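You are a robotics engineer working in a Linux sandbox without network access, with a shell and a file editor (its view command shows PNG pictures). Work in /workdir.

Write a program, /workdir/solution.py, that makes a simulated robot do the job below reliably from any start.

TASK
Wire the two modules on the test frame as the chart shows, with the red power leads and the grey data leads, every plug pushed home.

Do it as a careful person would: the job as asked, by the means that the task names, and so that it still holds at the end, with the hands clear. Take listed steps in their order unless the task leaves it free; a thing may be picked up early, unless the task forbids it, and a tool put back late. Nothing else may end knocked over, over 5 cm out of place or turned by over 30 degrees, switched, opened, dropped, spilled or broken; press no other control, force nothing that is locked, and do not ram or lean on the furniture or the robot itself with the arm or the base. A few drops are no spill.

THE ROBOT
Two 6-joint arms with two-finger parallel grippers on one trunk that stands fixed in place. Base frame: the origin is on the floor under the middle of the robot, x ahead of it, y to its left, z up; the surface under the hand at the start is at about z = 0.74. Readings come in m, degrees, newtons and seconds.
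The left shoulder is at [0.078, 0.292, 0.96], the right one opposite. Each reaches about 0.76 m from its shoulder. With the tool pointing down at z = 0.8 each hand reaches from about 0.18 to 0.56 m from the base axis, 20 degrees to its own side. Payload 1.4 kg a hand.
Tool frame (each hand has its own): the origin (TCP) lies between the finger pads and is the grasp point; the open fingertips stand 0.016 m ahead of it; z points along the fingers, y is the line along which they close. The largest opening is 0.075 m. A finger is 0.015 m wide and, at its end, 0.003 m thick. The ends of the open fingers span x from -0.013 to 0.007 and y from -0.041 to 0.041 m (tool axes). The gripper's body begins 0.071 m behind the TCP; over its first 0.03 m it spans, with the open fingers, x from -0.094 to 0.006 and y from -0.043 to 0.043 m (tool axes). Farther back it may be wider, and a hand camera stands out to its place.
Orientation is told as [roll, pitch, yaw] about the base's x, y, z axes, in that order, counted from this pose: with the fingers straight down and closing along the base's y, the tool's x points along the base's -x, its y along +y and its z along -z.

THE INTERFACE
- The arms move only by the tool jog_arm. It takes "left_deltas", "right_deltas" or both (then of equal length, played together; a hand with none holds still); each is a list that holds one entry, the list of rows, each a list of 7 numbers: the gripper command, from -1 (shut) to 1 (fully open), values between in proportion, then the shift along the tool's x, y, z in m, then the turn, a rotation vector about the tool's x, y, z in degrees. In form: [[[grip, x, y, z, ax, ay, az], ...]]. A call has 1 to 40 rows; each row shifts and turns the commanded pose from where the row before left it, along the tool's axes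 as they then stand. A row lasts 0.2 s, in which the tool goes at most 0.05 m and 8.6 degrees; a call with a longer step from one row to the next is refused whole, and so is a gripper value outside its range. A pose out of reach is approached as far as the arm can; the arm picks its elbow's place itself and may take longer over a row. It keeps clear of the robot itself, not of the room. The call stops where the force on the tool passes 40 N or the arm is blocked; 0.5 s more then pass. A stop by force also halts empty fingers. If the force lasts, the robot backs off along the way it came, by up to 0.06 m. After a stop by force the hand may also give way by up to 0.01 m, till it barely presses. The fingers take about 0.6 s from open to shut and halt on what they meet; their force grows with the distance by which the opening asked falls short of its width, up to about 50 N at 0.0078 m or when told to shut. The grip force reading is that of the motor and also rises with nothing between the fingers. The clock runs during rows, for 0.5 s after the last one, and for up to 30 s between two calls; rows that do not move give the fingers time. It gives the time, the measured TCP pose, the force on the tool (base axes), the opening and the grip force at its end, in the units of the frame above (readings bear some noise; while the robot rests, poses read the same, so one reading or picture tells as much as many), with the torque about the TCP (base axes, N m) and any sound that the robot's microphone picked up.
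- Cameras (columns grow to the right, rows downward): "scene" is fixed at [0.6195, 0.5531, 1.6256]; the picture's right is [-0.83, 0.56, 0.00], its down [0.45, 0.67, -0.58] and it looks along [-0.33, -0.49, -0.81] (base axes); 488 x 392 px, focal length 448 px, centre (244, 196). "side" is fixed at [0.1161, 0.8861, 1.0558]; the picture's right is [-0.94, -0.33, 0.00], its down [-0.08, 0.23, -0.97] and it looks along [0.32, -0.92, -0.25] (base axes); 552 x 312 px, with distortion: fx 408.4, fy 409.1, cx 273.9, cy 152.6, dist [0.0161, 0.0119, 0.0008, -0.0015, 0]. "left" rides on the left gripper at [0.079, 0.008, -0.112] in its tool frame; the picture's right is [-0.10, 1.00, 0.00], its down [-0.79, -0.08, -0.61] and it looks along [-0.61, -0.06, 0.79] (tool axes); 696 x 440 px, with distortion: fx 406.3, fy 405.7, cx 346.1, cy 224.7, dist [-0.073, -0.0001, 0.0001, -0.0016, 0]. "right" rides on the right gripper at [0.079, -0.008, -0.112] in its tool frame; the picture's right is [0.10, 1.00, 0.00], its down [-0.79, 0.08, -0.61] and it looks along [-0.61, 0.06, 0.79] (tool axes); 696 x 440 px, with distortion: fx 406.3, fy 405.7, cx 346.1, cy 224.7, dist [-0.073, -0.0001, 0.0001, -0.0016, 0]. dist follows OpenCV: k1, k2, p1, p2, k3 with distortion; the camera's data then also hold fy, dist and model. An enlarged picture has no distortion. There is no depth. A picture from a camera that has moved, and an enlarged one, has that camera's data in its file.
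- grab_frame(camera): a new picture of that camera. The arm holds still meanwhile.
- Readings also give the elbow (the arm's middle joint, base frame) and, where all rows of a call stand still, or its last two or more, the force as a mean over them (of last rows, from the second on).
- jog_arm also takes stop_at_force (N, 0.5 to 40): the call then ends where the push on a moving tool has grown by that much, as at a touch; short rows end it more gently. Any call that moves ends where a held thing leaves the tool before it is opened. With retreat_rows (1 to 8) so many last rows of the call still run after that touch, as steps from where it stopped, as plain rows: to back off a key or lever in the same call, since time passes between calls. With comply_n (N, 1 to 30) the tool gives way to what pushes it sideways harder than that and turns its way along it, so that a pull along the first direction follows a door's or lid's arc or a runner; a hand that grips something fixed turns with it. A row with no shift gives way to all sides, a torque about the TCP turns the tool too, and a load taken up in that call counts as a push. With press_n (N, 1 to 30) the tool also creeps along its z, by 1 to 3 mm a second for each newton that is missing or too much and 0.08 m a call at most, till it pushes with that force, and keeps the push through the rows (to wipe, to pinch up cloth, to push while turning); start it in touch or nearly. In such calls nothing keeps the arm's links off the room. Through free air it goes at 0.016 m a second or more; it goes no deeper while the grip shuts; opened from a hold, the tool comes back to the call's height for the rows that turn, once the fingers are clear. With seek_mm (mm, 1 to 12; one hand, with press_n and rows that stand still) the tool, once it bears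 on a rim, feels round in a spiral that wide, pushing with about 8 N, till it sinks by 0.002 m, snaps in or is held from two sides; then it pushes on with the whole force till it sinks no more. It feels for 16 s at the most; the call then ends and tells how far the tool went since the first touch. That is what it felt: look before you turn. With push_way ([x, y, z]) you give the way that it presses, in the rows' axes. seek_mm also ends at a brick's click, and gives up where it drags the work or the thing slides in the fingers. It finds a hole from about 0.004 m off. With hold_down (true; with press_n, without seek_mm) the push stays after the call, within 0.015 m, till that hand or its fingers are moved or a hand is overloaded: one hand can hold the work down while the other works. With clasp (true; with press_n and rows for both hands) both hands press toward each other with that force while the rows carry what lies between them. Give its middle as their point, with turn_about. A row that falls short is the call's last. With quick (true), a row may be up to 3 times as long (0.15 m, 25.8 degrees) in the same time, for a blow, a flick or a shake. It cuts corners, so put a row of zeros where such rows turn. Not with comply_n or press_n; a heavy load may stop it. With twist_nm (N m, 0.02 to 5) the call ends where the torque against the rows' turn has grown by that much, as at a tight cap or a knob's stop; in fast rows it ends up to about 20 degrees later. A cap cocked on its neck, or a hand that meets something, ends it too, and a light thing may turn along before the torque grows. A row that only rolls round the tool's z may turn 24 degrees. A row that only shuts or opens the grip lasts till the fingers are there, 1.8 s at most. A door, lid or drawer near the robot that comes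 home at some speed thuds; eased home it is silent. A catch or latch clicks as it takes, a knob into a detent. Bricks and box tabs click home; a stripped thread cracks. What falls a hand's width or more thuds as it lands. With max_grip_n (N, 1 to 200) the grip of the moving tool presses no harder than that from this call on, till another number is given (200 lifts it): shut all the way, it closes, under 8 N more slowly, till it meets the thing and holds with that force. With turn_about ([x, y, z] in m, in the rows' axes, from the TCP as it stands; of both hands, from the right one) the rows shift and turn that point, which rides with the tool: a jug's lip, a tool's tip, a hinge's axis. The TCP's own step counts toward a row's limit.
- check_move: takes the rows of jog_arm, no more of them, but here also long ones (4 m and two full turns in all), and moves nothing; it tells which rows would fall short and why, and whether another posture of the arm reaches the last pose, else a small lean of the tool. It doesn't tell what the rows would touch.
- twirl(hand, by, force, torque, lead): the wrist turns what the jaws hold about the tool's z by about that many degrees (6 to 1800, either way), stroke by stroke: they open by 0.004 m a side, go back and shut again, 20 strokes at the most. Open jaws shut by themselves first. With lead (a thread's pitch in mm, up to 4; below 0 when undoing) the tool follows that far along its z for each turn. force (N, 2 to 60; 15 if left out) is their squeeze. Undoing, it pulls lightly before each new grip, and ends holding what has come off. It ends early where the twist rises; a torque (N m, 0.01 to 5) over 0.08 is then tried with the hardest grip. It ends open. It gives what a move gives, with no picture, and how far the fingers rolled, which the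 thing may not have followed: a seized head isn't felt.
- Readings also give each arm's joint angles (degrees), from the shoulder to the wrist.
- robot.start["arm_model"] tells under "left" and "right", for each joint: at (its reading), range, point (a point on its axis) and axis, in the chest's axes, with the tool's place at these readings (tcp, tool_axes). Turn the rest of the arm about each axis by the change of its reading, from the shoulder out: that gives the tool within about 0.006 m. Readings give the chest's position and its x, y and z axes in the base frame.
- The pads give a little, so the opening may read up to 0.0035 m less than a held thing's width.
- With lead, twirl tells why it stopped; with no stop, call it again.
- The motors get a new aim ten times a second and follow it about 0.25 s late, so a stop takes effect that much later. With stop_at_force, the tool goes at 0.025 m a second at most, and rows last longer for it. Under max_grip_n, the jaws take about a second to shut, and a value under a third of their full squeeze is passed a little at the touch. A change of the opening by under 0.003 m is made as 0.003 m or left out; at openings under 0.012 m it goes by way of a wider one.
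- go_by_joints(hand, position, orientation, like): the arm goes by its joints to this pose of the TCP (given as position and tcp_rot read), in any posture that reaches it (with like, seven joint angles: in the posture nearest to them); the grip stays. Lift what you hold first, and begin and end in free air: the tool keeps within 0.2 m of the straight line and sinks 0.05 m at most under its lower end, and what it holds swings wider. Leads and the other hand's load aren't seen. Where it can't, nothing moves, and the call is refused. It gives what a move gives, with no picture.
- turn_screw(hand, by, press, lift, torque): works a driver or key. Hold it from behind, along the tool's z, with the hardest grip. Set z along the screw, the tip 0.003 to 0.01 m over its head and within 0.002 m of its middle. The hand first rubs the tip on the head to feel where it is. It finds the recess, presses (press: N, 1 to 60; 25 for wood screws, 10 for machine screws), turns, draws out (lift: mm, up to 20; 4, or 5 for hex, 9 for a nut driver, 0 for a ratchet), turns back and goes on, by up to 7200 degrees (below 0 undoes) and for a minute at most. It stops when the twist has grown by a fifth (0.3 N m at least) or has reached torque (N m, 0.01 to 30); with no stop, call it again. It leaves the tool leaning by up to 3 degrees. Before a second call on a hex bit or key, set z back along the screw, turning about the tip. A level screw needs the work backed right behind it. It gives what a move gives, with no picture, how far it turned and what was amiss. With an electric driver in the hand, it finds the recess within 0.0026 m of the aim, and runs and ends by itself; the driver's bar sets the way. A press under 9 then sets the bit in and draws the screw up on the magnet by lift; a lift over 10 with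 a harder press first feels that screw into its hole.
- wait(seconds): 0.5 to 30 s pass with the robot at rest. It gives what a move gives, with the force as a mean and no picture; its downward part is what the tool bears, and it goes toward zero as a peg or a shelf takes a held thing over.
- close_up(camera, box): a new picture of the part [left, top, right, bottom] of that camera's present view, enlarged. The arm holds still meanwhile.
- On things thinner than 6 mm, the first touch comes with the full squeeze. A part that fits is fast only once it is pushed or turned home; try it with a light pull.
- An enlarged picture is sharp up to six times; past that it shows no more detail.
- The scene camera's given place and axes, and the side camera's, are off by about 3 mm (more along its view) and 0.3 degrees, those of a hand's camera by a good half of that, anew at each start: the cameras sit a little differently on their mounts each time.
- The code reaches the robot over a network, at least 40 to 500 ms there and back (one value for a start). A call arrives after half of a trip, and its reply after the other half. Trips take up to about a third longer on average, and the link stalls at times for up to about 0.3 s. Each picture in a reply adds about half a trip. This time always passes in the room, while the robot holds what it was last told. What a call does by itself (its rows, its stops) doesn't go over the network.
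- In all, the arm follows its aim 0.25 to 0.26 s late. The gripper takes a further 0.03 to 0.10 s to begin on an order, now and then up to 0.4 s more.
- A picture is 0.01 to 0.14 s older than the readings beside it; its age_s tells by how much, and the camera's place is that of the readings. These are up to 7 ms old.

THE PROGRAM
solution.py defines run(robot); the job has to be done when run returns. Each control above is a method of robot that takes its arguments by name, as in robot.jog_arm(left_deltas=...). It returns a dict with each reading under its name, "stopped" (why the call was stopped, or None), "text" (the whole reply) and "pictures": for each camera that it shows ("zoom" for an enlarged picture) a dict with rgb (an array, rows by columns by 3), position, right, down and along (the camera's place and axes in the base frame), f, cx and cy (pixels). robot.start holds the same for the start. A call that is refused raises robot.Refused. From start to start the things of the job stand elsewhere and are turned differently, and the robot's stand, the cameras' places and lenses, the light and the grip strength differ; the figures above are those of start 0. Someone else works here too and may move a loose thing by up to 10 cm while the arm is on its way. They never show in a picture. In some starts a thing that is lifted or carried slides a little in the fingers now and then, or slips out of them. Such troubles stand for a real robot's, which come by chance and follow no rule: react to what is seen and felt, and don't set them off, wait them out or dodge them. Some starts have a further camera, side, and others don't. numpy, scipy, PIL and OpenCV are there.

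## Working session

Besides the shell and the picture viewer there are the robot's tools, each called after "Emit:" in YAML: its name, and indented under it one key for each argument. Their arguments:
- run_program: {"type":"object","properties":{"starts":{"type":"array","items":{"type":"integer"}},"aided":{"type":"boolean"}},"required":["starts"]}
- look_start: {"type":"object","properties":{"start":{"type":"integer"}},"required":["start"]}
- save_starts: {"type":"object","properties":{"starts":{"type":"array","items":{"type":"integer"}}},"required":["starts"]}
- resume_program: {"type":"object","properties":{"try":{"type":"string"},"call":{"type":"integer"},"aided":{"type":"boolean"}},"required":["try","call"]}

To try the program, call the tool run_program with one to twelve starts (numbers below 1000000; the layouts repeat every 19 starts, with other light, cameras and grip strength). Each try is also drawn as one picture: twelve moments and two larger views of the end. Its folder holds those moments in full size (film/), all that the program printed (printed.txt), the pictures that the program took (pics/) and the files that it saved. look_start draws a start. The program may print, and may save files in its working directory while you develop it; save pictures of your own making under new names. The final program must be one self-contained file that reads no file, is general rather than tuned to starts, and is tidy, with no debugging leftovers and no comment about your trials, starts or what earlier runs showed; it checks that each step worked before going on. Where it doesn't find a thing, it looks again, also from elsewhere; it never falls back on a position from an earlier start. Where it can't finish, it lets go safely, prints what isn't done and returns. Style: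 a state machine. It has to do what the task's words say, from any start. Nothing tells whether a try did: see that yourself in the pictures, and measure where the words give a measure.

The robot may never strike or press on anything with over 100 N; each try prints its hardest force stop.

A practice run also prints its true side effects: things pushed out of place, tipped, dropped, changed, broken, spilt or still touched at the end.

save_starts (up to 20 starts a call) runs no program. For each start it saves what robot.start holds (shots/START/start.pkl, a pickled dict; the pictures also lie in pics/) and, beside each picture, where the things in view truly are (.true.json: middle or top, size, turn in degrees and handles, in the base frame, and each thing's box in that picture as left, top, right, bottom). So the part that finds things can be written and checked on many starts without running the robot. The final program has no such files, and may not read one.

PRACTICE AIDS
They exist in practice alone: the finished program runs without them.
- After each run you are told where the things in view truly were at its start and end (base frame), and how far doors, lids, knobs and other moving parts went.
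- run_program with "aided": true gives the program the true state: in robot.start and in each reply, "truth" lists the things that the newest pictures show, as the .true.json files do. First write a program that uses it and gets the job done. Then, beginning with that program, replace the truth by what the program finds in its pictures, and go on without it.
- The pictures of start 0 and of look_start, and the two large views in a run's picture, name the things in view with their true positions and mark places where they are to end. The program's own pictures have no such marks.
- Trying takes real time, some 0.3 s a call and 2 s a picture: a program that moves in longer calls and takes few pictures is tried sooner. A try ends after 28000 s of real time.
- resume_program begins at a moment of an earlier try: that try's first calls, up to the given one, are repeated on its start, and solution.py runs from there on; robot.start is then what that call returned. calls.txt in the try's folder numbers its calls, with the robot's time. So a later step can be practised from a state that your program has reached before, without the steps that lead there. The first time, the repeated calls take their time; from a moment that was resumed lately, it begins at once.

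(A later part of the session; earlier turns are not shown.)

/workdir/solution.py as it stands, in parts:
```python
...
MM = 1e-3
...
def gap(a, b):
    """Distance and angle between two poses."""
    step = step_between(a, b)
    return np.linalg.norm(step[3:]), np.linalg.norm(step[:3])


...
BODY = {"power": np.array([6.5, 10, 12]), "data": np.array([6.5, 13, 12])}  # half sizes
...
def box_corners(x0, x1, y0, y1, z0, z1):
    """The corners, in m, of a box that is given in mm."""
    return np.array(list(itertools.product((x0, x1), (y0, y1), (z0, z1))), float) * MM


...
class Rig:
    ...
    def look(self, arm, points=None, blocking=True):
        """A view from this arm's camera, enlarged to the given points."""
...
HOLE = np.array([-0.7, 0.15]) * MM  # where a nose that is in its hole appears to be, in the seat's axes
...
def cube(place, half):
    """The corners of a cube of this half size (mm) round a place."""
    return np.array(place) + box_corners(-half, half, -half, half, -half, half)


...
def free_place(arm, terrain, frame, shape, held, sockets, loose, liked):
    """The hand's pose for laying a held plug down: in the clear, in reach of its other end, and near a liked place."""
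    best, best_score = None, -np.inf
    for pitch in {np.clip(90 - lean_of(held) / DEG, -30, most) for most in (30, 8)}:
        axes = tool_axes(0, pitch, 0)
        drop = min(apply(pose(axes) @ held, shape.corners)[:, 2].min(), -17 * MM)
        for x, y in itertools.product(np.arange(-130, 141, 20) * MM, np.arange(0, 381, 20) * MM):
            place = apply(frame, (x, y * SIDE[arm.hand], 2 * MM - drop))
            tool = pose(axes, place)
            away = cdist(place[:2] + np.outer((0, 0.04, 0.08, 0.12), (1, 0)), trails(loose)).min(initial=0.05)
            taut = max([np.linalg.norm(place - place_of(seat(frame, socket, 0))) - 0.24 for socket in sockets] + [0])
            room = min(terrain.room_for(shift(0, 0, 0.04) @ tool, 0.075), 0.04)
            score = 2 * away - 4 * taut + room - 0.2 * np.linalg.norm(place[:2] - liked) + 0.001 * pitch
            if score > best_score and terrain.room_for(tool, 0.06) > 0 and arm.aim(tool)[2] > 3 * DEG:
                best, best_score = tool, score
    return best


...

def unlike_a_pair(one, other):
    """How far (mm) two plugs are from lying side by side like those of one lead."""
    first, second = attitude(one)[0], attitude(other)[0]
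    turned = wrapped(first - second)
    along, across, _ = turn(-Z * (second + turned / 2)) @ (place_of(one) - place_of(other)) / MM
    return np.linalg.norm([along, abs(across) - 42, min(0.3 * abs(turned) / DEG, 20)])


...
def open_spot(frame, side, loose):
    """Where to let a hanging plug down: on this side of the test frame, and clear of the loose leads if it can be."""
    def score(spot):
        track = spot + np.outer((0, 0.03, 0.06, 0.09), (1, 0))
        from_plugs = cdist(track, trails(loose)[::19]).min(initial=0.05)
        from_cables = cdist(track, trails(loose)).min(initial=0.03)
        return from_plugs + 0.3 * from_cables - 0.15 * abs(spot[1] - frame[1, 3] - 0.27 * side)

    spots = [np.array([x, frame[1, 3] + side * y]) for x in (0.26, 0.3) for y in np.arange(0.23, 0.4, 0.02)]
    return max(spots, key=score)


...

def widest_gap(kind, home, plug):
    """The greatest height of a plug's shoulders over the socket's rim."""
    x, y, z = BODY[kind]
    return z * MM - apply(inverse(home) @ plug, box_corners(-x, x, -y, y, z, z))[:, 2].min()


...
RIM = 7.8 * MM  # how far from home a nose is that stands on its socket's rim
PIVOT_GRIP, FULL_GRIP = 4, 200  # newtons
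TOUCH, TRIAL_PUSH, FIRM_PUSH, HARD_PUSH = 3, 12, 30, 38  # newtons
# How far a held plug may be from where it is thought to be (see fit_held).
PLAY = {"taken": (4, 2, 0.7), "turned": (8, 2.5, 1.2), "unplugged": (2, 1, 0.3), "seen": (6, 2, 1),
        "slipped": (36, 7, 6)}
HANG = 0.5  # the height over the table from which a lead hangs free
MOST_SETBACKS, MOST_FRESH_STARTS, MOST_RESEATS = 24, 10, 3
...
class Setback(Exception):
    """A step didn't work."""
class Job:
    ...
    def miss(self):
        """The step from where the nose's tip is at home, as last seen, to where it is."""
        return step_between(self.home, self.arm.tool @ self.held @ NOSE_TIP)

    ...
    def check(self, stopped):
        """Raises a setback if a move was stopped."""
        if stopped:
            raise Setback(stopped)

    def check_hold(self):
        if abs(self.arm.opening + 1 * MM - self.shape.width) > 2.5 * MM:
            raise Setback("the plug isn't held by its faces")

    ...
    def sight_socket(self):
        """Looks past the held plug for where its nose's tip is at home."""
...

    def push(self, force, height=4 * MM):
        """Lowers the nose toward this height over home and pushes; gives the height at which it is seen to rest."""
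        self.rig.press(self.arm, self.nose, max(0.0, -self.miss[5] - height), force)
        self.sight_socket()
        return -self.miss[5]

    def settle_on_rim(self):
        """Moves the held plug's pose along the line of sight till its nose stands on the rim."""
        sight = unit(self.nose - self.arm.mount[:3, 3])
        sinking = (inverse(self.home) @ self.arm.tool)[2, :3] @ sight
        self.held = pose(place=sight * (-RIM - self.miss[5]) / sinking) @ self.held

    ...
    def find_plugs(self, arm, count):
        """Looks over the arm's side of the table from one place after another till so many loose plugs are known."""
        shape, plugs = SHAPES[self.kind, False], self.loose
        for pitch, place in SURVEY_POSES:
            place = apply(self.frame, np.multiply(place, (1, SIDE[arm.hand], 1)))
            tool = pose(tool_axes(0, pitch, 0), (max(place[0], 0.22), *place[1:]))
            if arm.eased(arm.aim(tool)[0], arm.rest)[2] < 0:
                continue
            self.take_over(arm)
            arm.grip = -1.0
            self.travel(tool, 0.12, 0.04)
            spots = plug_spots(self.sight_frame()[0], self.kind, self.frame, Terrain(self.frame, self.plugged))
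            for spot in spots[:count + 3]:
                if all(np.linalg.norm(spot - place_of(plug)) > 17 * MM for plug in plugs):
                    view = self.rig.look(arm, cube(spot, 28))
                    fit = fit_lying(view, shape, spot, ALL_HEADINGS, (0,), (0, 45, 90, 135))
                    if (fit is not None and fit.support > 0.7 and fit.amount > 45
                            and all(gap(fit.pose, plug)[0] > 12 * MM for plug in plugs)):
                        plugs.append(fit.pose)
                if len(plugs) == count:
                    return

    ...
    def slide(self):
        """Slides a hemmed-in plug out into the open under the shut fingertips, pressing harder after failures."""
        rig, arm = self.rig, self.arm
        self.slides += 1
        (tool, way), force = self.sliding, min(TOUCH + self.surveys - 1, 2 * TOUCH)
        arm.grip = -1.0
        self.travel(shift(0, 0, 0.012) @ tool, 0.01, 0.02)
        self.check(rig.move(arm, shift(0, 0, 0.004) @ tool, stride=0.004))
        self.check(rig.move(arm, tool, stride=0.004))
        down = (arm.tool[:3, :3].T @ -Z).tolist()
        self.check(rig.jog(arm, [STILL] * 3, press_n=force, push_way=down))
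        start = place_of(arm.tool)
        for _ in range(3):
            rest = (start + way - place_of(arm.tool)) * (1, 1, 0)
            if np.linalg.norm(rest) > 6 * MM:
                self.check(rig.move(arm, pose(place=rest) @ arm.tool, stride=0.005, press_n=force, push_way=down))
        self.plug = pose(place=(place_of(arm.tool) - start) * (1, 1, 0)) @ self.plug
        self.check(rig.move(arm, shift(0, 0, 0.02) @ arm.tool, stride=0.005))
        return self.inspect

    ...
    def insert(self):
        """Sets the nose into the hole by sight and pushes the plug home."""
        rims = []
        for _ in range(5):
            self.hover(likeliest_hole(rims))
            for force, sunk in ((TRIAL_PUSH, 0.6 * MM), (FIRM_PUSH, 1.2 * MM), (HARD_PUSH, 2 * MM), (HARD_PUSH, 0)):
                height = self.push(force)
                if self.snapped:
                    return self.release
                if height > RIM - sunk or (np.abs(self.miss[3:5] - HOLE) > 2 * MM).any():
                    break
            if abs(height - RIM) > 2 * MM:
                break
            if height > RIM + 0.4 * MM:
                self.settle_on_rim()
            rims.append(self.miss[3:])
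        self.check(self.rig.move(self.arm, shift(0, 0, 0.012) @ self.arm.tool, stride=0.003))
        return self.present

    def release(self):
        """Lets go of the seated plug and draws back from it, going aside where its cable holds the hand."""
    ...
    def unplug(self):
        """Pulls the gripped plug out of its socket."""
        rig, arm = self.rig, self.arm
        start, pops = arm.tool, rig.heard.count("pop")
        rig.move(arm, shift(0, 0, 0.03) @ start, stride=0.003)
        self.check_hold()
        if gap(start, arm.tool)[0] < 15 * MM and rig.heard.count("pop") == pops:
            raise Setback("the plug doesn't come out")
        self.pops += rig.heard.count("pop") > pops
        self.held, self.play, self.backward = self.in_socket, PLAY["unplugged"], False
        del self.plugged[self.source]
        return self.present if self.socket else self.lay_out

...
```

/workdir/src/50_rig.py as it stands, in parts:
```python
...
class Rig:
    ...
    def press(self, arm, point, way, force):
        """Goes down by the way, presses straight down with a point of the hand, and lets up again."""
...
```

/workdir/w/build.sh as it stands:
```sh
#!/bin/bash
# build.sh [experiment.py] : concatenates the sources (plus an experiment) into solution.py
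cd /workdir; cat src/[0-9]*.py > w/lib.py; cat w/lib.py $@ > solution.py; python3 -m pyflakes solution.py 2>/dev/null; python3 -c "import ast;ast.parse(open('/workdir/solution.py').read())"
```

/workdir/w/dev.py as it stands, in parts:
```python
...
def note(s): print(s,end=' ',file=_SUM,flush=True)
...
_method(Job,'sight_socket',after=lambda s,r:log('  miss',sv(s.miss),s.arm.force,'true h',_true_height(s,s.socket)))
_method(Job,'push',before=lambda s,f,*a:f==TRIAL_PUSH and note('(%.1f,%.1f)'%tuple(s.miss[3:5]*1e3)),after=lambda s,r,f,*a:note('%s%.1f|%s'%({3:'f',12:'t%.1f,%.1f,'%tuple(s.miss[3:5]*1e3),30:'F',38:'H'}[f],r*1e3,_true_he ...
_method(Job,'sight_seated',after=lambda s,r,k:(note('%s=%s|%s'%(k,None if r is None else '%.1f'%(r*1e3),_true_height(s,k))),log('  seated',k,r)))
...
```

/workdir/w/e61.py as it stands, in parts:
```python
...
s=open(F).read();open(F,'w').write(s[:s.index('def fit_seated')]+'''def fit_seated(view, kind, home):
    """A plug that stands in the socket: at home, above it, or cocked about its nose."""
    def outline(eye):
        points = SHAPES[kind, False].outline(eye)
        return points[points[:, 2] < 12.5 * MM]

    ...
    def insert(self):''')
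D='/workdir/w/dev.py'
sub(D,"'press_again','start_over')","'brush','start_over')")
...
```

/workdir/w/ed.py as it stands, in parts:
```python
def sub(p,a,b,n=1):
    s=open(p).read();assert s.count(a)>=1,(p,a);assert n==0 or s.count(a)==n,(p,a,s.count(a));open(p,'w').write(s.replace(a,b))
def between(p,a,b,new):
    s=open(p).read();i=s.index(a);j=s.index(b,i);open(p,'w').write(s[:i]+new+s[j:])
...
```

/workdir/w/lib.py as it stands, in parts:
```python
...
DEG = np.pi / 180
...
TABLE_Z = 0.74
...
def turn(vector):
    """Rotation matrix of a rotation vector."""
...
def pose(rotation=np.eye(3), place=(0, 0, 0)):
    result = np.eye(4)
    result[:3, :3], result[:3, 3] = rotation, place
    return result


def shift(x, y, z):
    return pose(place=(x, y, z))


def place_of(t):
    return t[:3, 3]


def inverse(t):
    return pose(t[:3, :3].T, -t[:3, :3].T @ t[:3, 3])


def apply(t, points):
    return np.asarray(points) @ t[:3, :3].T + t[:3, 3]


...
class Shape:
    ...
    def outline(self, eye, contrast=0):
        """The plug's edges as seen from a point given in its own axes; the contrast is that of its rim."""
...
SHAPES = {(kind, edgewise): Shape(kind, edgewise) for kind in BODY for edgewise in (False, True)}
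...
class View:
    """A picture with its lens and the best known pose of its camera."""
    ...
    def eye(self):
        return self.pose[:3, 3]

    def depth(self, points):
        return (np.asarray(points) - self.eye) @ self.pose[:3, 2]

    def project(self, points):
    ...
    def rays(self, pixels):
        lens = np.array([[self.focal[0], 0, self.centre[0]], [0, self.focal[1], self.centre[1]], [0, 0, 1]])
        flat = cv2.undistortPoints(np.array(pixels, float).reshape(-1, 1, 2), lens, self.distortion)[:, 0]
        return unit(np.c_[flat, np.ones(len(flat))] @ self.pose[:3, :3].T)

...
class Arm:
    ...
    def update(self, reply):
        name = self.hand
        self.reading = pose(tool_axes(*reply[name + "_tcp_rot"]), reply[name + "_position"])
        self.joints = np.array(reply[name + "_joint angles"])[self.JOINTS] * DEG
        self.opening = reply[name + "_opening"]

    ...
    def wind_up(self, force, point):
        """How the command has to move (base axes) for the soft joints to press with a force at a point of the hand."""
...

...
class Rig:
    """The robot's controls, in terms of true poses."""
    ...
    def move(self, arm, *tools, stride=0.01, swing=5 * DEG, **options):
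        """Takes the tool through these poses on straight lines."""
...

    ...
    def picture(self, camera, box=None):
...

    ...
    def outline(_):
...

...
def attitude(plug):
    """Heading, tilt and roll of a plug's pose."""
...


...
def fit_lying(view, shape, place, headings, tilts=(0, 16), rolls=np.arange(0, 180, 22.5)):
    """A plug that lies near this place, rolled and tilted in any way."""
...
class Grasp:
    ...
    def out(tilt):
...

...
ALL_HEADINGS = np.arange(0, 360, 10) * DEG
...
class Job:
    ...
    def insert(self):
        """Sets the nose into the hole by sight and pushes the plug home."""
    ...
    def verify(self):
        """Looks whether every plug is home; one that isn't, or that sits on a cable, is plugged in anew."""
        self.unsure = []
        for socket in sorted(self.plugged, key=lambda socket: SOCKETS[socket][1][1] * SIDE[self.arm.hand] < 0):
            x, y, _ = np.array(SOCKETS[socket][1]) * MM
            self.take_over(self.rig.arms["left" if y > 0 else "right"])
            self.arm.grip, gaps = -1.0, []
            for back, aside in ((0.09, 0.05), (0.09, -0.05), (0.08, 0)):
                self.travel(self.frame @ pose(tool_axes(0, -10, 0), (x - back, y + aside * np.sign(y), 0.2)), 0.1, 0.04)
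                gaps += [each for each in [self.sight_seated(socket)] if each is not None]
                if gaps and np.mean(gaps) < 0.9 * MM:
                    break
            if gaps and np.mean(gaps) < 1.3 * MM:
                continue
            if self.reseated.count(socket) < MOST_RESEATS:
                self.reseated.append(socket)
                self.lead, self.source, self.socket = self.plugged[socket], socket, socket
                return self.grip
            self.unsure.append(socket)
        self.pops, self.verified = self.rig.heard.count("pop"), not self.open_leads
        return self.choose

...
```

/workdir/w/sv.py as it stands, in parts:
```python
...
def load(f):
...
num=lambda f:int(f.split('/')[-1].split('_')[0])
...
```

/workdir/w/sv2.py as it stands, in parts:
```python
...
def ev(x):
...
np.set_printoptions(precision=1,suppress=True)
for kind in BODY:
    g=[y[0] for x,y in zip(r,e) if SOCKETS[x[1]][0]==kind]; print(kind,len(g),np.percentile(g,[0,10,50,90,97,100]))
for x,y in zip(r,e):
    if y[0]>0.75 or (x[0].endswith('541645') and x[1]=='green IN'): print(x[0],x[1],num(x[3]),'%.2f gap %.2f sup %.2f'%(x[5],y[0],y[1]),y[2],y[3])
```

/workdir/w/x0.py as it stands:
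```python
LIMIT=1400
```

Emit:
resume_program:
  try: "061_start250875"
  call: 371

```text
start 250875: the program ran to its end; ended at 596 s after 2 calls; force stops 1, the hardest at 42 N; side effects: tw grey0 b is still touched; tw grey0 is still touched; picture: runs/065_start250875/film.png
truly, at the start (base frame, m): red power lead middle [0.518, 0.297, 0.743]; power plug middle [0.414, 0.347, 0.746], turned -105.0 degrees; power plug middle [0.403, 0.307, 0.746], turned -105.0 degrees; red power lead middle [0.424, 0.128, 0.744]; power plug middle [0.318, 0.109, 0.746], turned -84.0 degrees; power plug middle [0.322, 0.067, 0.746], turned -84.0 degrees; grey data lead middle [0.439, -0.258, 0.743]; data plug middle [0.325, -0.228, 0.746], turned -89.0 degrees; data plug middle [0.326, -0.27, 0.746], turned -89.0 degrees; grey data lead middle [0.512, -0.433, 0.743]; data plug middle [0.397, -0.413, 0.746], turned -89.0 degrees; data plug middle [0.398, -0.455, 0.746], turned -89.0 degrees; relay middle [0.405, 0.445, 0.752], turned -89.0 degrees; fuse middle [0.325, 0.495, 0.752], turned -87.0 degrees
truly, at the end (base frame, m): red power lead middle [0.518, 0.297, 0.743]; power plug middle [0.414, 0.347, 0.746], turned -105.0 degrees; power plug middle [0.403, 0.307, 0.746], turned -105.0 degrees; red power lead middle [0.424, 0.128, 0.744]; power plug middle [0.318, 0.109, 0.746], turned -84.0 degrees; power plug middle [0.322, 0.067, 0.746], turned -84.0 degrees; grey data lead middle [0.522, -0.076, 0.807]; data plug middle [0.522, -0.19, 0.789], turned -91.0 degrees; data plug middle [0.522, 0.07, 0.789], turned -90.0 degrees; grey data lead middle [0.512, -0.433, 0.743]; data plug middle [0.397, -0.413, 0.746], turned -89.0 degrees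; data plug middle [0.398, -0.455, 0.746], turned -89.0 degrees; wiring chart middle [0.8, 0.007, 0.873], turned -97.0 degrees; relay middle [0.405, 0.445, 0.752], turned -89.0 degrees
12 (0, 0, 0) [505.5  73.1 785.9] [-1.0, -39.7, -0.3] [-5.9, 0.9, 26.3] 0.0251 None 
12 (0, 4, 0) [507.5  73.3 784.9] [-0.3, -35.4, -1.1] [-7.3, 1.0, 25.9] 0.0251 snap
```

```bash
cd /workdir; cat > w/xb.py <<'E'
import pickle
np.set_printoptions(precision=1,suppress=True,linewidth=200)
def show(r,h): print(np.array(r[h+'_position'])*1e3,r[h+'_tcp_rot'],r[h+'_ft_force'],r[h+'_opening'],r.get('heard'),(r['stopped'] or '')[:90])
class R:
    def __init__(s,robot):
        s.r=robot; s.start=pickle.load(open('/workdir/shots/250875/start.pkl','rb')); s.Refused=robot.Refused
    def __getattr__(s,n):
        def call(**k):
            r=getattr(s.r,n)(**k)
            if n=='jog_arm': show(r,H)
            return r
        return call
def run(robot):
    global H
    H='left' if robot.start['clock']<300 else 'right'
    show(robot.start,H)
    rig=Rig(R(robot)); arm=rig.arms[H]; arm.update(robot.start); arm.command=arm.reading; arm.grip=-1.0
    if H=='left':
        for _ in range(3): rig.move(arm,shift(0,0,.025)@arm.tool,stride=.003)
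    else:
        rig.picture(H,[200,60,500,250]); rig.picture('scene',[120,100,280,230])
E
w/build.sh w/xb.py
```

```text
(no output)
```

Emit:
resume_program:
  try: "061_start250875"
  call: 165

```text
start 250875: the program ran to its end; ended at 273 s after 3 calls; force stops 0; side effects: tw grey0 b is still touched; tw grey0 is still touched; picture: runs/066_start250875/film.png
truly, at the start (base frame, m): red power lead middle [0.518, 0.297, 0.743]; power plug middle [0.414, 0.347, 0.746], turned -105.0 degrees; power plug middle [0.403, 0.307, 0.746], turned -105.0 degrees; red power lead middle [0.424, 0.128, 0.744]; power plug middle [0.318, 0.109, 0.746], turned -84.0 degrees; power plug middle [0.322, 0.067, 0.746], turned -84.0 degrees; grey data lead middle [0.439, -0.258, 0.743]; data plug middle [0.325, -0.228, 0.746], turned -89.0 degrees; data plug middle [0.326, -0.27, 0.746], turned -89.0 degrees; grey data lead middle [0.512, -0.433, 0.743]; data plug middle [0.397, -0.413, 0.746], turned -89.0 degrees; data plug middle [0.398, -0.455, 0.746], turned -89.0 degrees; relay middle [0.405, 0.445, 0.752], turned -89.0 degrees; fuse middle [0.325, 0.495, 0.752], turned -87.0 degrees
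truly, at the end (base frame, m): red power lead middle [0.518, 0.297, 0.743]; power plug middle [0.414, 0.347, 0.746], turned -105.0 degrees; power plug middle [0.403, 0.307, 0.746], turned -105.0 degrees; red power lead middle [0.424, 0.128, 0.744]; power plug middle [0.318, 0.109, 0.746], turned -84.0 degrees; power plug middle [0.322, 0.067, 0.746], turned -84.0 degrees; grey data lead middle [0.505, -0.176, 0.918]; data plug middle [0.522, -0.19, 0.789], turned -90.0 degrees; data plug middle [0.422, -0.129, 0.859], turned -89.0 degrees; grey data lead middle [0.512, -0.433, 0.743]; data plug middle [0.397, -0.413, 0.746], turned -89.0 degrees; data plug middle [0.398, -0.455, 0.746], turned -89.0 degrees; wiring chart middle [0.8, 0.007, 0.873], turned -97.0 degrees
[ 410.9 -129.   794.7] [-2.5, -32.7, 1.4] [2.3, -4.4, 0.8] 0.0251 None 
[ 409.8 -131.7  800.7] [-3.6, -31.2, 1.5] [2.2, 5.0, -24.6] 0.0251 None 
[ 408.7 -130.   840.2] [-2.7, -32.3, 1.5] [0.2, 0.2, -1.3] 0.0251 pop 
[ 409.1 -129.6  866.3] [-2.8, -32.4, 1.5] [-0.7, 0.0, -0.7] 0.0251 None
```

Emit:
resume_program:
  try: "061_start250875"
  call: 428

```text
start 250875: the program ran to its end; ended at 680 s after 2 calls; force stops 2, the hardest at 42 N; side effects: tw grey0 a is still touched; tw grey0 is still touched; picture: runs/067_start250875/film.png
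truly, at the start (base frame, m): red power lead middle [0.518, 0.297, 0.743]; power plug middle [0.414, 0.347, 0.746], turned -105.0 degrees; power plug middle [0.403, 0.307, 0.746], turned -105.0 degrees; red power lead middle [0.424, 0.128, 0.744]; power plug middle [0.318, 0.109, 0.746], turned -84.0 degrees; power plug middle [0.322, 0.067, 0.746], turned -84.0 degrees; grey data lead middle [0.439, -0.258, 0.743]; data plug middle [0.325, -0.228, 0.746], turned -89.0 degrees; data plug middle [0.326, -0.27, 0.746], turned -89.0 degrees; grey data lead middle [0.512, -0.433, 0.743]; data plug middle [0.397, -0.413, 0.746], turned -89.0 degrees; data plug middle [0.398, -0.455, 0.746], turned -89.0 degrees; relay middle [0.405, 0.445, 0.752], turned -89.0 degrees; fuse middle [0.325, 0.495, 0.752], turned -87.0 degrees
truly, at the end (base frame, m): red power lead middle [0.518, 0.297, 0.743]; power plug middle [0.414, 0.347, 0.746], turned -105.0 degrees; power plug middle [0.403, 0.307, 0.746], turned -105.0 degrees; red power lead middle [0.424, 0.128, 0.744]; power plug middle [0.318, 0.109, 0.746], turned -84.0 degrees; power plug middle [0.322, 0.067, 0.746], turned -84.0 degrees; grey data lead middle [0.463, -0.115, 0.783]; data plug middle [0.522, -0.19, 0.789], turned -91.0 degrees; data plug middle [0.356, -0.028, 0.757], turned -61.0 degrees; grey data lead middle [0.512, -0.433, 0.743]; data plug middle [0.397, -0.413, 0.746], turned -89.0 degrees; data plug middle [0.398, -0.455, 0.746], turned -89.0 degrees; wiring chart middle [0.8, 0.007, 0.873], turned -97.0 degrees; fuse middle [0.325, 0.495, 0.752], turned -87.0 degrees; relay middle [0.405, 0.445, 0.752], turned -89.0 degrees; hub board middle [0.485, 0.525, 0.75], turned -87.0 degrees
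[ 515.9 -192.9  796.9] [0.2, -17.7, 0.8] [1.1, 1.5, 1.4] 0.0252 None
```

```bash
cd /workdir; w/build.sh; ls runs/067_start250875/pics; p=runs/061_start250875; ls $p/pics | grep -E "^4(7[0-9]|8[0-4]).*png" | tr '\n' ' '; w/m 3 0.72 runs/067_start250875/pics/*zoom.png $p/pics/47[0-9]_right.png
```

```text
480_zoom.json
480_zoom.png
481_zoom.json
481_zoom.png
472_right.png 484_right.png 
```

View /workdir/w/a.png

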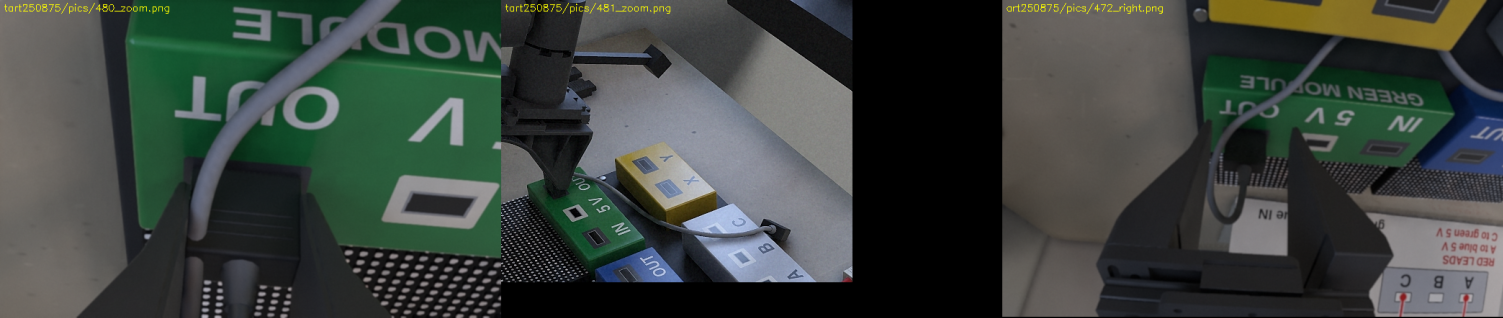

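```bash
cd /workdir/w; cat > t90.py <<'E'
from sv import *
import time
d='/workdir/runs/061_start250875'
fs=sorted(glob.glob(d+'/pics/*.png'),key=num)
P=np.array([0.301,-0.205,0.754]); sel=[]
for f in fs:
    if num(f)>1450 and 'zoom' in f:
        v=View(load(f))
        if np.linalg.norm(v.project(P)-(348,220))<170 and v.depth(P)>0: sel.append(f)
print(len(sel),[num(f) for f in sel][:20])
shape=SHAPES['data',False]; ims=[]
for f in sel[:4]:
    v=View(load(f)); ray=v.rays([(348,220)])[0]; spot=v.eye+ray*(TABLE_Z+.007-v.eye[2])/ray[2]
    im=np.clip(v.rgb*1.8,0,255).astype(np.uint8).copy()
    for tilts,rolls,col in (((0,),(0,45,90,135),(255,0,0)),((0,20,-20,40),np.arange(0,180,22.5),(0,255,0))):
        t=time.time(); fit=fit_lying(v,shape,spot,ALL_HEADINGS,tilts,rolls)
        print(num(f),tilts,'%.2f %.0f'%(fit.support,fit.amount),np.round(np.array(attitude(fit.pose))/DEG),np.round(place_of(fit.pose),3),'%.1fs'%(time.time()-t))
        for p in v.project(apply(fit.pose,shape.outline(apply(inverse(fit.pose),v.eye))[:,:3])): cv2.circle(im,tuple(map(int,p)),1,col,-1)
    ims.append(im[:440,130:570])
Image.fromarray(np.hstack(ims)).save('a.png')
E
python3 t90.py
```

```text
24 [1472, 1476, 1504, 1508, 1535, 1539, 1566, 1570, 1599, 1603, 1631, 1635, 1661, 1665, 1693, 1697, 1724, 1728, 1755, 1759]
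1472 (0,) 0.65 79 [57. -8. 95.] [ 0.289 -0.196  0.75 ] 0.7s
1472 (0, 20, -20, 40) 0.95 115 [59.  1. 73.] [ 0.292 -0.2    0.754] 2.3s
1476 (0,) 0.27 35 [80. -1. 11.] [ 0.291 -0.18   0.749] 0.6s
1476 (0, 20, -20, 40) 0.82 110 [59. -0. 73.] [ 0.292 -0.19   0.755] 2.3s
1504 (0,) 0.63 77 [57. -6. 94.] [ 0.289 -0.194  0.746] 0.6s
1504 (0, 20, -20, 40) 0.95 115 [59.  1. 73.] [ 0.291 -0.199  0.753] 2.1s
1508 (0,) 0.39 46 [57. -2. 95.] [ 0.289 -0.187  0.754] 0.6s
1508 (0, 20, -20, 40) 0.82 110 [59. -0. 73.] [ 0.292 -0.19   0.755] 2.3s
```

View /workdir/w/a.png

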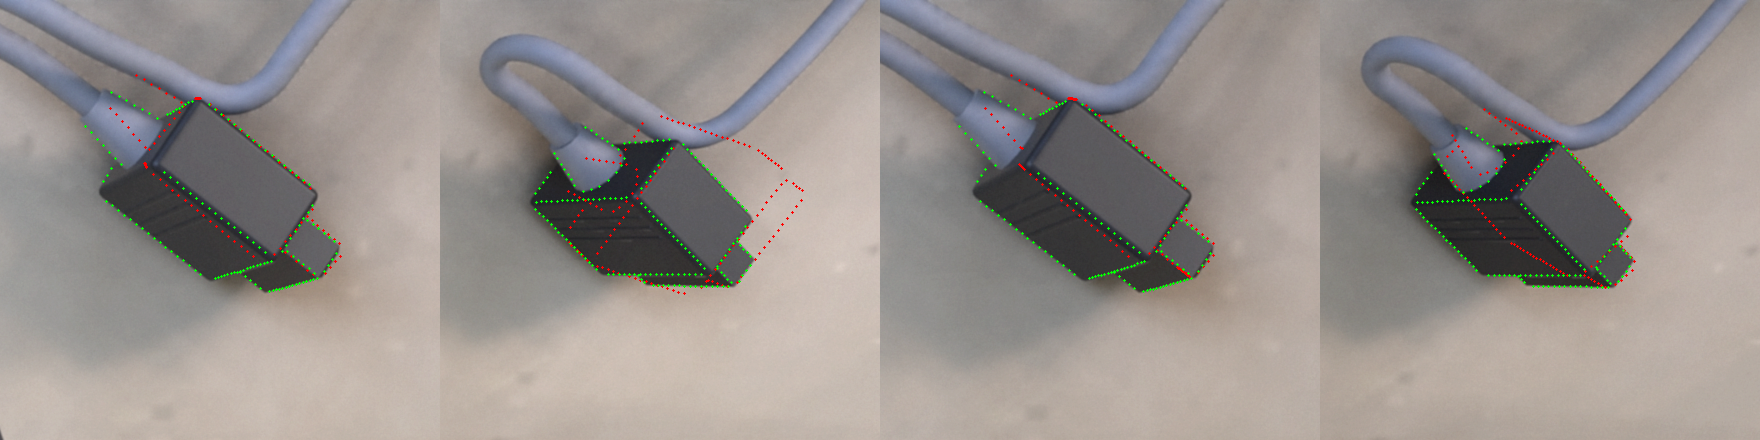

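```bash
cd /workdir/w; cat > t91.py <<'E'
from sv import *
from multiprocessing import Pool
cv2.setNumThreads(1)
def items(d):
    fs=sorted([f for f in glob.glob(d+'/pics/*.png') if num(f)>0],key=num); out=[]; last=None
    for f in fs:
        j=json.load(open(f[:-4]+'.json'))
        if 'zoom' not in f: last=(j,f); continue
        if last and 'scene' not in last[1] and np.allclose(last[0]['position'],j['position'],atol=1.5e-3) and j['position'][2]>1.0 and j['f']>900 and num(f)>35:
            if d.endswith('250875') and num(f)>1530: continue
            out.append((f,'power' if 'left' in last[1] else 'data'))
    return out
def ev(x):
    f,kind=x; v=View(load(f)); ray=v.rays([(348,220)])[0]; spot=v.eye+ray*(TABLE_Z+.007-v.eye[2])/ray[2]
    sh=SHAPES[kind,False]
    a=fit_lying(v,sh,spot,ALL_HEADINGS,(0,),(0,45,90,135))
    if a is not None and a.support>.8: return f,kind,a.support,a.amount,None
    b=fit_lying(v,sh,spot,ALL_HEADINGS)
    return f,kind,a and a.support,a and a.amount,b and (b.support,b.amount,b.pose)
I=sum([items(d) for d in sorted(glob.glob('/workdir/runs/06[01]*'))],[]); print(len(I),flush=True)
r=Pool(2).map(ev,I,4); pickle.dump(r,open('t91.pkl','wb'))
E
timeout 570 python3 t91.py; ls -la t91.pkl
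```

```text
1092ls: cannot access 't91.pkl': No such file or directory
```

```bash
cd /workdir/w; (nohup python3 t91.py > t91.out 2>&1 &) ; sleep 5; cd /workdir; python3 - <<'E'
import sys; sys.path.insert(0,'w')
from ed import *
# pressing with a tilt
between(R,"    def press(self, arm, point, way, force):","        descent = [",'''    def press(self, arm, point, way, force, tilt=0.0):
        """Goes down by the way, presses straight down with a point of the hand while tilting about it, and lets up."""
        arm.command = arm.reading
        lowered = shift(0, 0, -way) @ arm.reading
        ramp = [arm.wind_up(-Z * force * part, point) @ lowered @ pose(turn(Y * tilt * part), point) @ shift(*-point)
                for part in np.linspace(0, 1, 9)]
''')
E
sed -n '/def press/,/def set_opening/p' src/50_rig.py; cat w/ed.py
```

```text
    def press(self, arm, point, way, force, tilt=0.0):
        """Goes down by the way, presses straight down with a point of the hand while tilting about it, and lets up."""
        arm.command = arm.reading
        lowered = shift(0, 0, -way) @ arm.reading
        ramp = [arm.wind_up(-Z * force * part, point) @ lowered @ pose(turn(Y * tilt * part), point) @ shift(*-point)
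                for part in np.linspace(0, 1, 9)]
        descent = [between(arm.reading, lowered, part) for part in (0, 0.25, 0.5, 0.75)]
        if not self.follow(arm, descent + ramp, 0.02, 5 * DEG):
            self.follow(arm, [arm.command, arm.reading], 0.012, 3 * DEG)

    def set_opening(self, arm, opening, **options):
def sub(p,a,b,n=1):
    s=open(p).read();assert s.count(a)>=1,(p,a);assert n==0 or s.count(a)==n,(p,a,s.count(a));open(p,'w').write(s.replace(a,b))
def between(p,a,b,new):
    s=open(p).read();i=s.index(a);j=s.index(b,i);open(p,'w').write(s[:i]+new+s[j:])
B,S,V,A,R,G,P,F,J=['/workdir/src/'+n+'.py' for n in '10_base 20_shapes 30_view 40_arm 50_rig 60_sight 70_plugs 80_find 90_job'.split()]
```

```bash
cd /workdir; python3 - <<'E'
import sys; sys.path.insert(0,'w')
from ed import *
sub(J,"""TOUCH, TRIAL_PUSH, FIRM_PUSH, HARD_PUSH = 3, 12, 30, 38  # newtons
""","""TOUCH, TRIAL_PUSH, FIRM_PUSH, HARD_PUSH = 3, 12, 30, 38  # newtons
# The pushes on a plug till it snaps: force, tilt (degrees; it frees a cocked plug), and least depth to go on (mm).
PUSHES = [(TRIAL_PUSH, 0, 0.6), (FIRM_PUSH, 0, 1.2), (HARD_PUSH, 0, 2),
          (TRIAL_PUSH, 5, 2), (HARD_PUSH, 0, 2), (TRIAL_PUSH, -10, 2), (HARD_PUSH, 0, 2)]
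""")
between(J,"    def push(self, force, height=4 * MM):","    def settle_on_rim",'''    def push(self, force, height=4 * MM, tilt=0.0):
        """Lowers the nose toward this height over home and pushes; gives the height at which it is seen to rest."""
        self.rig.press(self.arm, self.nose, max(0.0, -self.miss[5] - height), force, tilt)
        self.sight_socket()
        return -self.miss[5]

    def pull(self):
        """Draws the gripped plug straight up, pulling harder while it sticks; gives whether it came."""
        arm, start = self.arm, self.arm.tool
        for _ in range(4):
            self.rig.move(arm, shift(0, 0, 0.025) @ arm.tool, stride=0.003)
            self.check_hold()
            if gap(start, arm.tool)[0] > 16 * MM:
                return True
        return False

''')
sub(J,"""            for force, sunk in ((TRIAL_PUSH, 0.6 * MM), (FIRM_PUSH, 1.2 * MM), (HARD_PUSH, 2 * MM), (HARD_PUSH, 0)):
                height = self.push(force)
                if self.snapped:
                    return self.release
                if height > RIM - sunk or (np.abs(self.miss[3:5] - HOLE) > 2 * MM).any():
""","""            for force, tilt, depth in PUSHES:
                height = self.push(force, tilt=tilt * DEG)
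                if self.snapped:
                    return self.release
                if height > RIM - depth * MM or (np.abs(self.miss[3:5] - HOLE) > 2 * MM).any():
""")
sub(J,"""        self.check(self.rig.move(self.arm, shift(0, 0, 0.012) @ self.arm.tool, stride=0.003))
        return self.present

    def release""","""        return self.present if self.pull() else self.release

    def release""")
between(J,"""        rig, arm = self.rig, self.arm
        start, pops = arm.tool""","        self.held, self.play, self.backward = self.in_socket",'''        pops = self.rig.heard.count("pop")
        if not self.pull():
            raise Setback("the plug doesn't come out")
        self.pops += self.rig.heard.count("pop") > pops
''')
sub(J,"""                    fit = fit_lying(view, shape, spot, ALL_HEADINGS, (0,), (0, 45, 90, 135))
""","""                    fit = fit_lying(view, shape, spot, ALL_HEADINGS, (0,), (0, 45, 90, 135))
                    if fit is not None and fit.support < 0.8:
                        fit = max(fit, fit_lying(view, shape, spot, ALL_HEADINGS) or fit, key=merit)
""")
sub(F,"""    spots = [np.array([x, frame[1, 3] + side * y]) for x in (0.26, 0.3) for y in np.arange(0.23, 0.4, 0.02)]
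""","""    spots = [frame[:2, 3] + (x, side * y) for x in (-0.06, -0.02) for y in np.arange(0.23, 0.4, 0.02)]
""")
sub(P,"np.arange(-130, 141, 20) * MM","np.arange(-110, 141, 20) * MM")
between(F,"def widest_gap","\n\n\n" if False else "    x, y, z = BODY[kind]",'''def widest_gap(kind, home, plug):
    """The greatest height of a plug's shoulders over the socket's rim, below which none of them can lie."""
''')
sub(F,"""    return z * MM - apply(inverse(home) @ plug, box_corners(-x, x, -y, y, z, z))[:, 2].min()
""","""    heights = z * MM - apply(inverse(home) @ plug, box_corners(-x, x, -y, y, z, z))[:, 2]
    return heights.max() - min(heights.min(), 0)
""")
E
w/build.sh; cp backup_lib.py solution.py; cd w; sed -i 's/^for kind in BODY:/e=[y for x,y in zip(r,e) if x[5]>.7 and y[1]>.62 or print(end="")] if 0 else e\nk=[i for i in range(len(r)) if r[i][5]>.7 and e[i][1]>.62]; print(len(r),len(k)); r=[r[i] for i in k]; e=[e[i] for i in k]\nfor kind in BODY:/; s/y\[0\]>0.75/y[0]>1.1/' sv2.py; python3 sv2.py
```

```text
192 160
power 73 [0.1 0.2 0.5 0.8 1.2 1.8]
data 87 [0.1 0.4 0.7 1.4 2.3 4.7]
060_start139157 blue 5 V 905 0.93 gap 1.82 sup 0.80 [ 0.3 -1.9 -1.3] [ 0.9 -0.4 -1.5]
060_start353802 green OUT 607 0.90 gap 1.42 sup 0.64 [ 1.4 -2.6 -0.3] [ 0.9  0.8 -0.8]
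060_start436886 green IN 895 0.96 gap 1.26 sup 0.83 [-1.3  2.9 -0.5] [-1.  -0.2 -0.5]
060_start436886 green IN 899 0.92 gap 1.64 sup 0.92 [-1.7  2.1 -0.1] [-0.7 -0.3 -1. ]
060_start436886 green IN 902 0.91 gap 1.87 sup 0.71 [-1.6  2.1  0.4] [-0.7 -0.3 -1.3]
060_start436886 blue IN 906 0.94 gap 1.35 sup 0.76 [-1.8  2.3 -0.1] [-0.7 -0.8  1.7]
060_start699263 blue 5 V 900 0.92 gap 1.12 sup 0.96 [-2.4 -0.9 -0.8] [ 0.4 -0.7 -0.6]
060_start907051 blue IN 738 0.94 gap 1.19 sup 0.79 [-1.1  3.1  0.7] [-1.  -0.5  1.8]
060_start909633 green 5 V 658 0.83 gap 1.13 sup 0.97 [ 0.5  0.6 -1. ] [-0.1  0.3 -1. ]
060_start909633 green IN 664 0.84 gap 1.20 sup 0.85 [0.9 3.5 0.9] [-1.   0.4  1.6]
061_start541645 green 5 V 671 0.85 gap 1.20 sup 0.95 [ 1.5  0.2 -0.7] [ 0.1  0.5 -0.9]
061_start541645 green IN 677 0.90 gap 3.07 sup 0.91 [ 5.4 -2.7  0.6] [ 0.9  1.7 -1.5]
061_start541645 green IN 680 0.92 gap 2.65 sup 0.71 [3.9 3.9 0.3] [-1.2  1.1  0.5]
061_start541645 green IN 683 0.85 gap 4.71 sup 0.65 [7.2 6.4 2.2] [-1.9  1.7  1.5]
061_start701464 green IN 586 0.87 gap 1.19 sup 0.89 [0.7 3.7 0.3] [-1.2  0.1  1.8]
061_start786690 green OUT 704 0.96 gap 1.25 sup 0.82 [ 1.9  1.6 -0.3] [-0.5  0.5 -0.1]
061_start786690 green 5 V 707 0.95 gap 1.39 sup 0.91 [2.4 0.7 0.8] [-0.2  0.8 -0.9]
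061_start854084 Y 662 0.73 gap 1.31 sup 1.00 [0.5 4.7 0.1] [-1.4  0.1 -0.1]
061_start873146 blue IN 1006 0.76 gap 2.08 sup 0.85 [-3.6  1.9 -0.4] [-0.7 -1.3 -0.1]
061_start873146 blue IN 1009 0.84 gap 1.84 sup 0.90 [-3.1  1.8 -0.3] [-0.7 -1.  -0.7]
061_start873146 blue IN 1013 0.79 gap 1.41 sup 0.62 [-1.9  2.4  1. ] [-0.8 -0.8 -0.3]
061_start952753 Y 674 0.73 gap 1.38 sup 1.00 [0.7 4.7 0.1] [-1.3  0.4 -0. ]
```

```bash
cd /workdir; python3 - <<'E'
import sys; sys.path.insert(0,'w')
from ed import *
sub(J,"np.mean(gaps) < 0.9 * MM","np.mean(gaps) < 1.2 * MM")
sub(J,"np.mean(gaps) < 1.3 * MM","np.mean(gaps) < 1.8 * MM")
E
for i in $(seq 56); do [ -f w/t91.pkl ] && break; sleep 10; done; ls -la w/t91.pkl; cat w/t91.out
```

```text
1092ls: cannot access 'w/t91.pkl': No such file or directory
```

```bash
cd /workdir; for i in $(seq 56); do [ -f w/t91.pkl ] && break; sleep 10; done; ls -la w/t91.pkl; cat w/t91.out; ps aux | grep t91 | head
```

```text
-rw-r--r-- 1 agent agent 232828 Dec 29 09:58 w/t91.pkl
1092
agent     5283  0.0  0.0   4320  2676 ?        S    09:58   0:00 grep t91
```

```bash
cd /workdir/w; cat > t92.py <<'E'
from sv import *
from PIL import ImageDraw
r=pickle.load(open('t91.pkl','rb'))
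new=[x for x in r if x[4] and x[4][0]>.7 and x[4][1]>45 and not (x[2] and x[2]>.7 and x[3]>45)]
print(len(r),sum(x[4] is not None for x in r),len(new))
new.sort(key=lambda x:x[4][0]); W=150; n=min(len(new),40); im=Image.new('RGB',(W*10,W*-(-n//10)))
for k,x in enumerate(new[:n]):
    v=View(load(x[0])); a=np.clip(v.rgb*1.4,0,255).astype(np.uint8).copy(); T=x[4][2]; sh=SHAPES[x[1],False]
    for p in v.project(apply(T,sh.outline(apply(inverse(T),v.eye))[:,:3])): cv2.circle(a,tuple(map(int,p)),2,(0,255,0),-1)
    c=v.project(place_of(T)).astype(int)
    im.paste(Image.fromarray(a).crop((c[0]-170,c[1]-170,c[0]+170,c[1]+170)).resize((W,W),Image.LANCZOS),(k%10*W,k//10*W))
    ImageDraw.Draw(im).text((k%10*W+2,k//10*W+2),'%s %.2f>%.2f %d'%(x[1][0],x[2] or 0,x[4][0],x[4][1]),fill=(255,255,0))
im.save('a.png')
E
python3 t92.py
```

```text
1092 589 27
```

View /workdir/w/a.png

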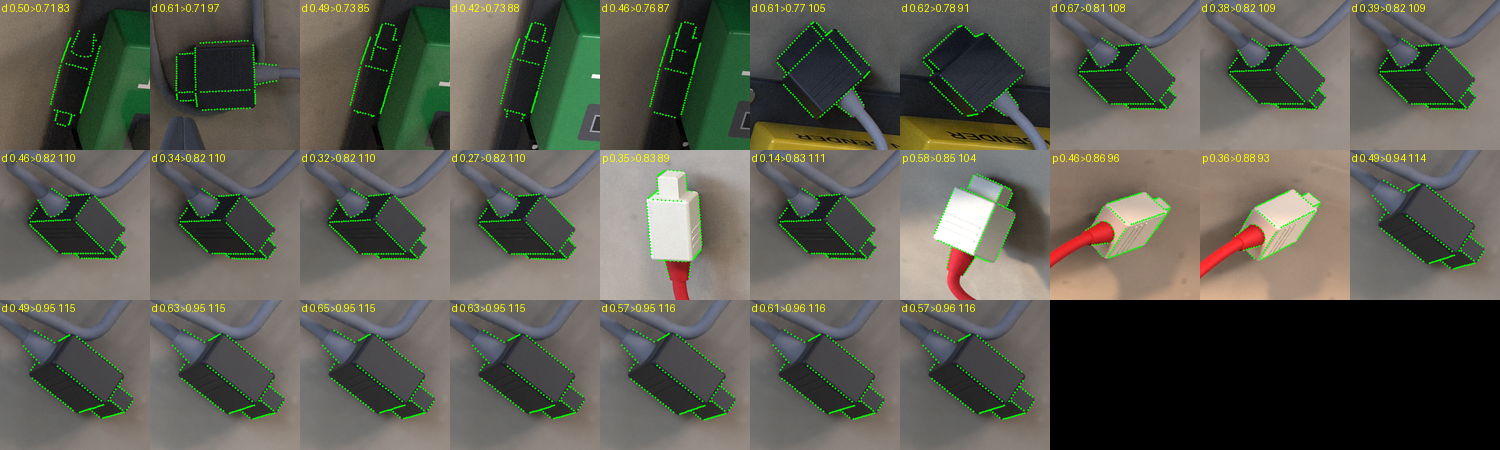

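```bash
cd /workdir; python3 - <<'E'
import sys; sys.path.insert(0,'w')
from ed import *
between(J,"                    view = self.rig.look(arm, cube(spot, 28))","                if len(plugs) == count:",'''                    found = plug_at(self.rig.look(arm, cube(spot, 28)), shape, spot)
                    if found is not None and all(gap(found, plug)[0] > 12 * MM for plug in plugs):
                        plugs.append(found)
''')
sub(F,"def unlike_a_pair(",'''def plug_at(view, shape, spot):
    """The pose of a plug that lies at this spot, sought coarsely and then finely; None if there is none."""
    for least, tilts_and_rolls in ((0.7, ((0,), (0, 45, 90, 135))), (0.8, ())):
        fit = fit_lying(view, shape, spot, ALL_HEADINGS, *tilts_and_rolls)
        if fit is not None and fit.support > least and fit.amount > 45:
            return fit.pose
    return None


def unlike_a_pair(''')
sub('/workdir/w/dev.py',"before=lambda s,f,*a:f==TRIAL_PUSH and","before=lambda s,f,*a,**k:f==TRIAL_PUSH and")
sub('/workdir/w/dev.py',"after=lambda s,r,f,*a:note('%s%.1f|%s'%({3:'f',","after=lambda s,r,f,*a,**k:note(('TILT' if k.get('tilt') else '')+'%s%.1f|%s'%({3:'f',")
E
echo "LIMIT=2400" > w/x0.py; rm -rf runs/060_* runs/06[2-7]_*; w/build.sh; awk 'length>120' solution.py; python3 -m pyflakes solution.py; cp solution.py backup_next.py; tar czf backup_src.tgz src w/*.py w/b w/s w/m w/build.sh; EXTRA=w/x0.py w/b
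```

```text
python3.13: No module named pyflakes
```

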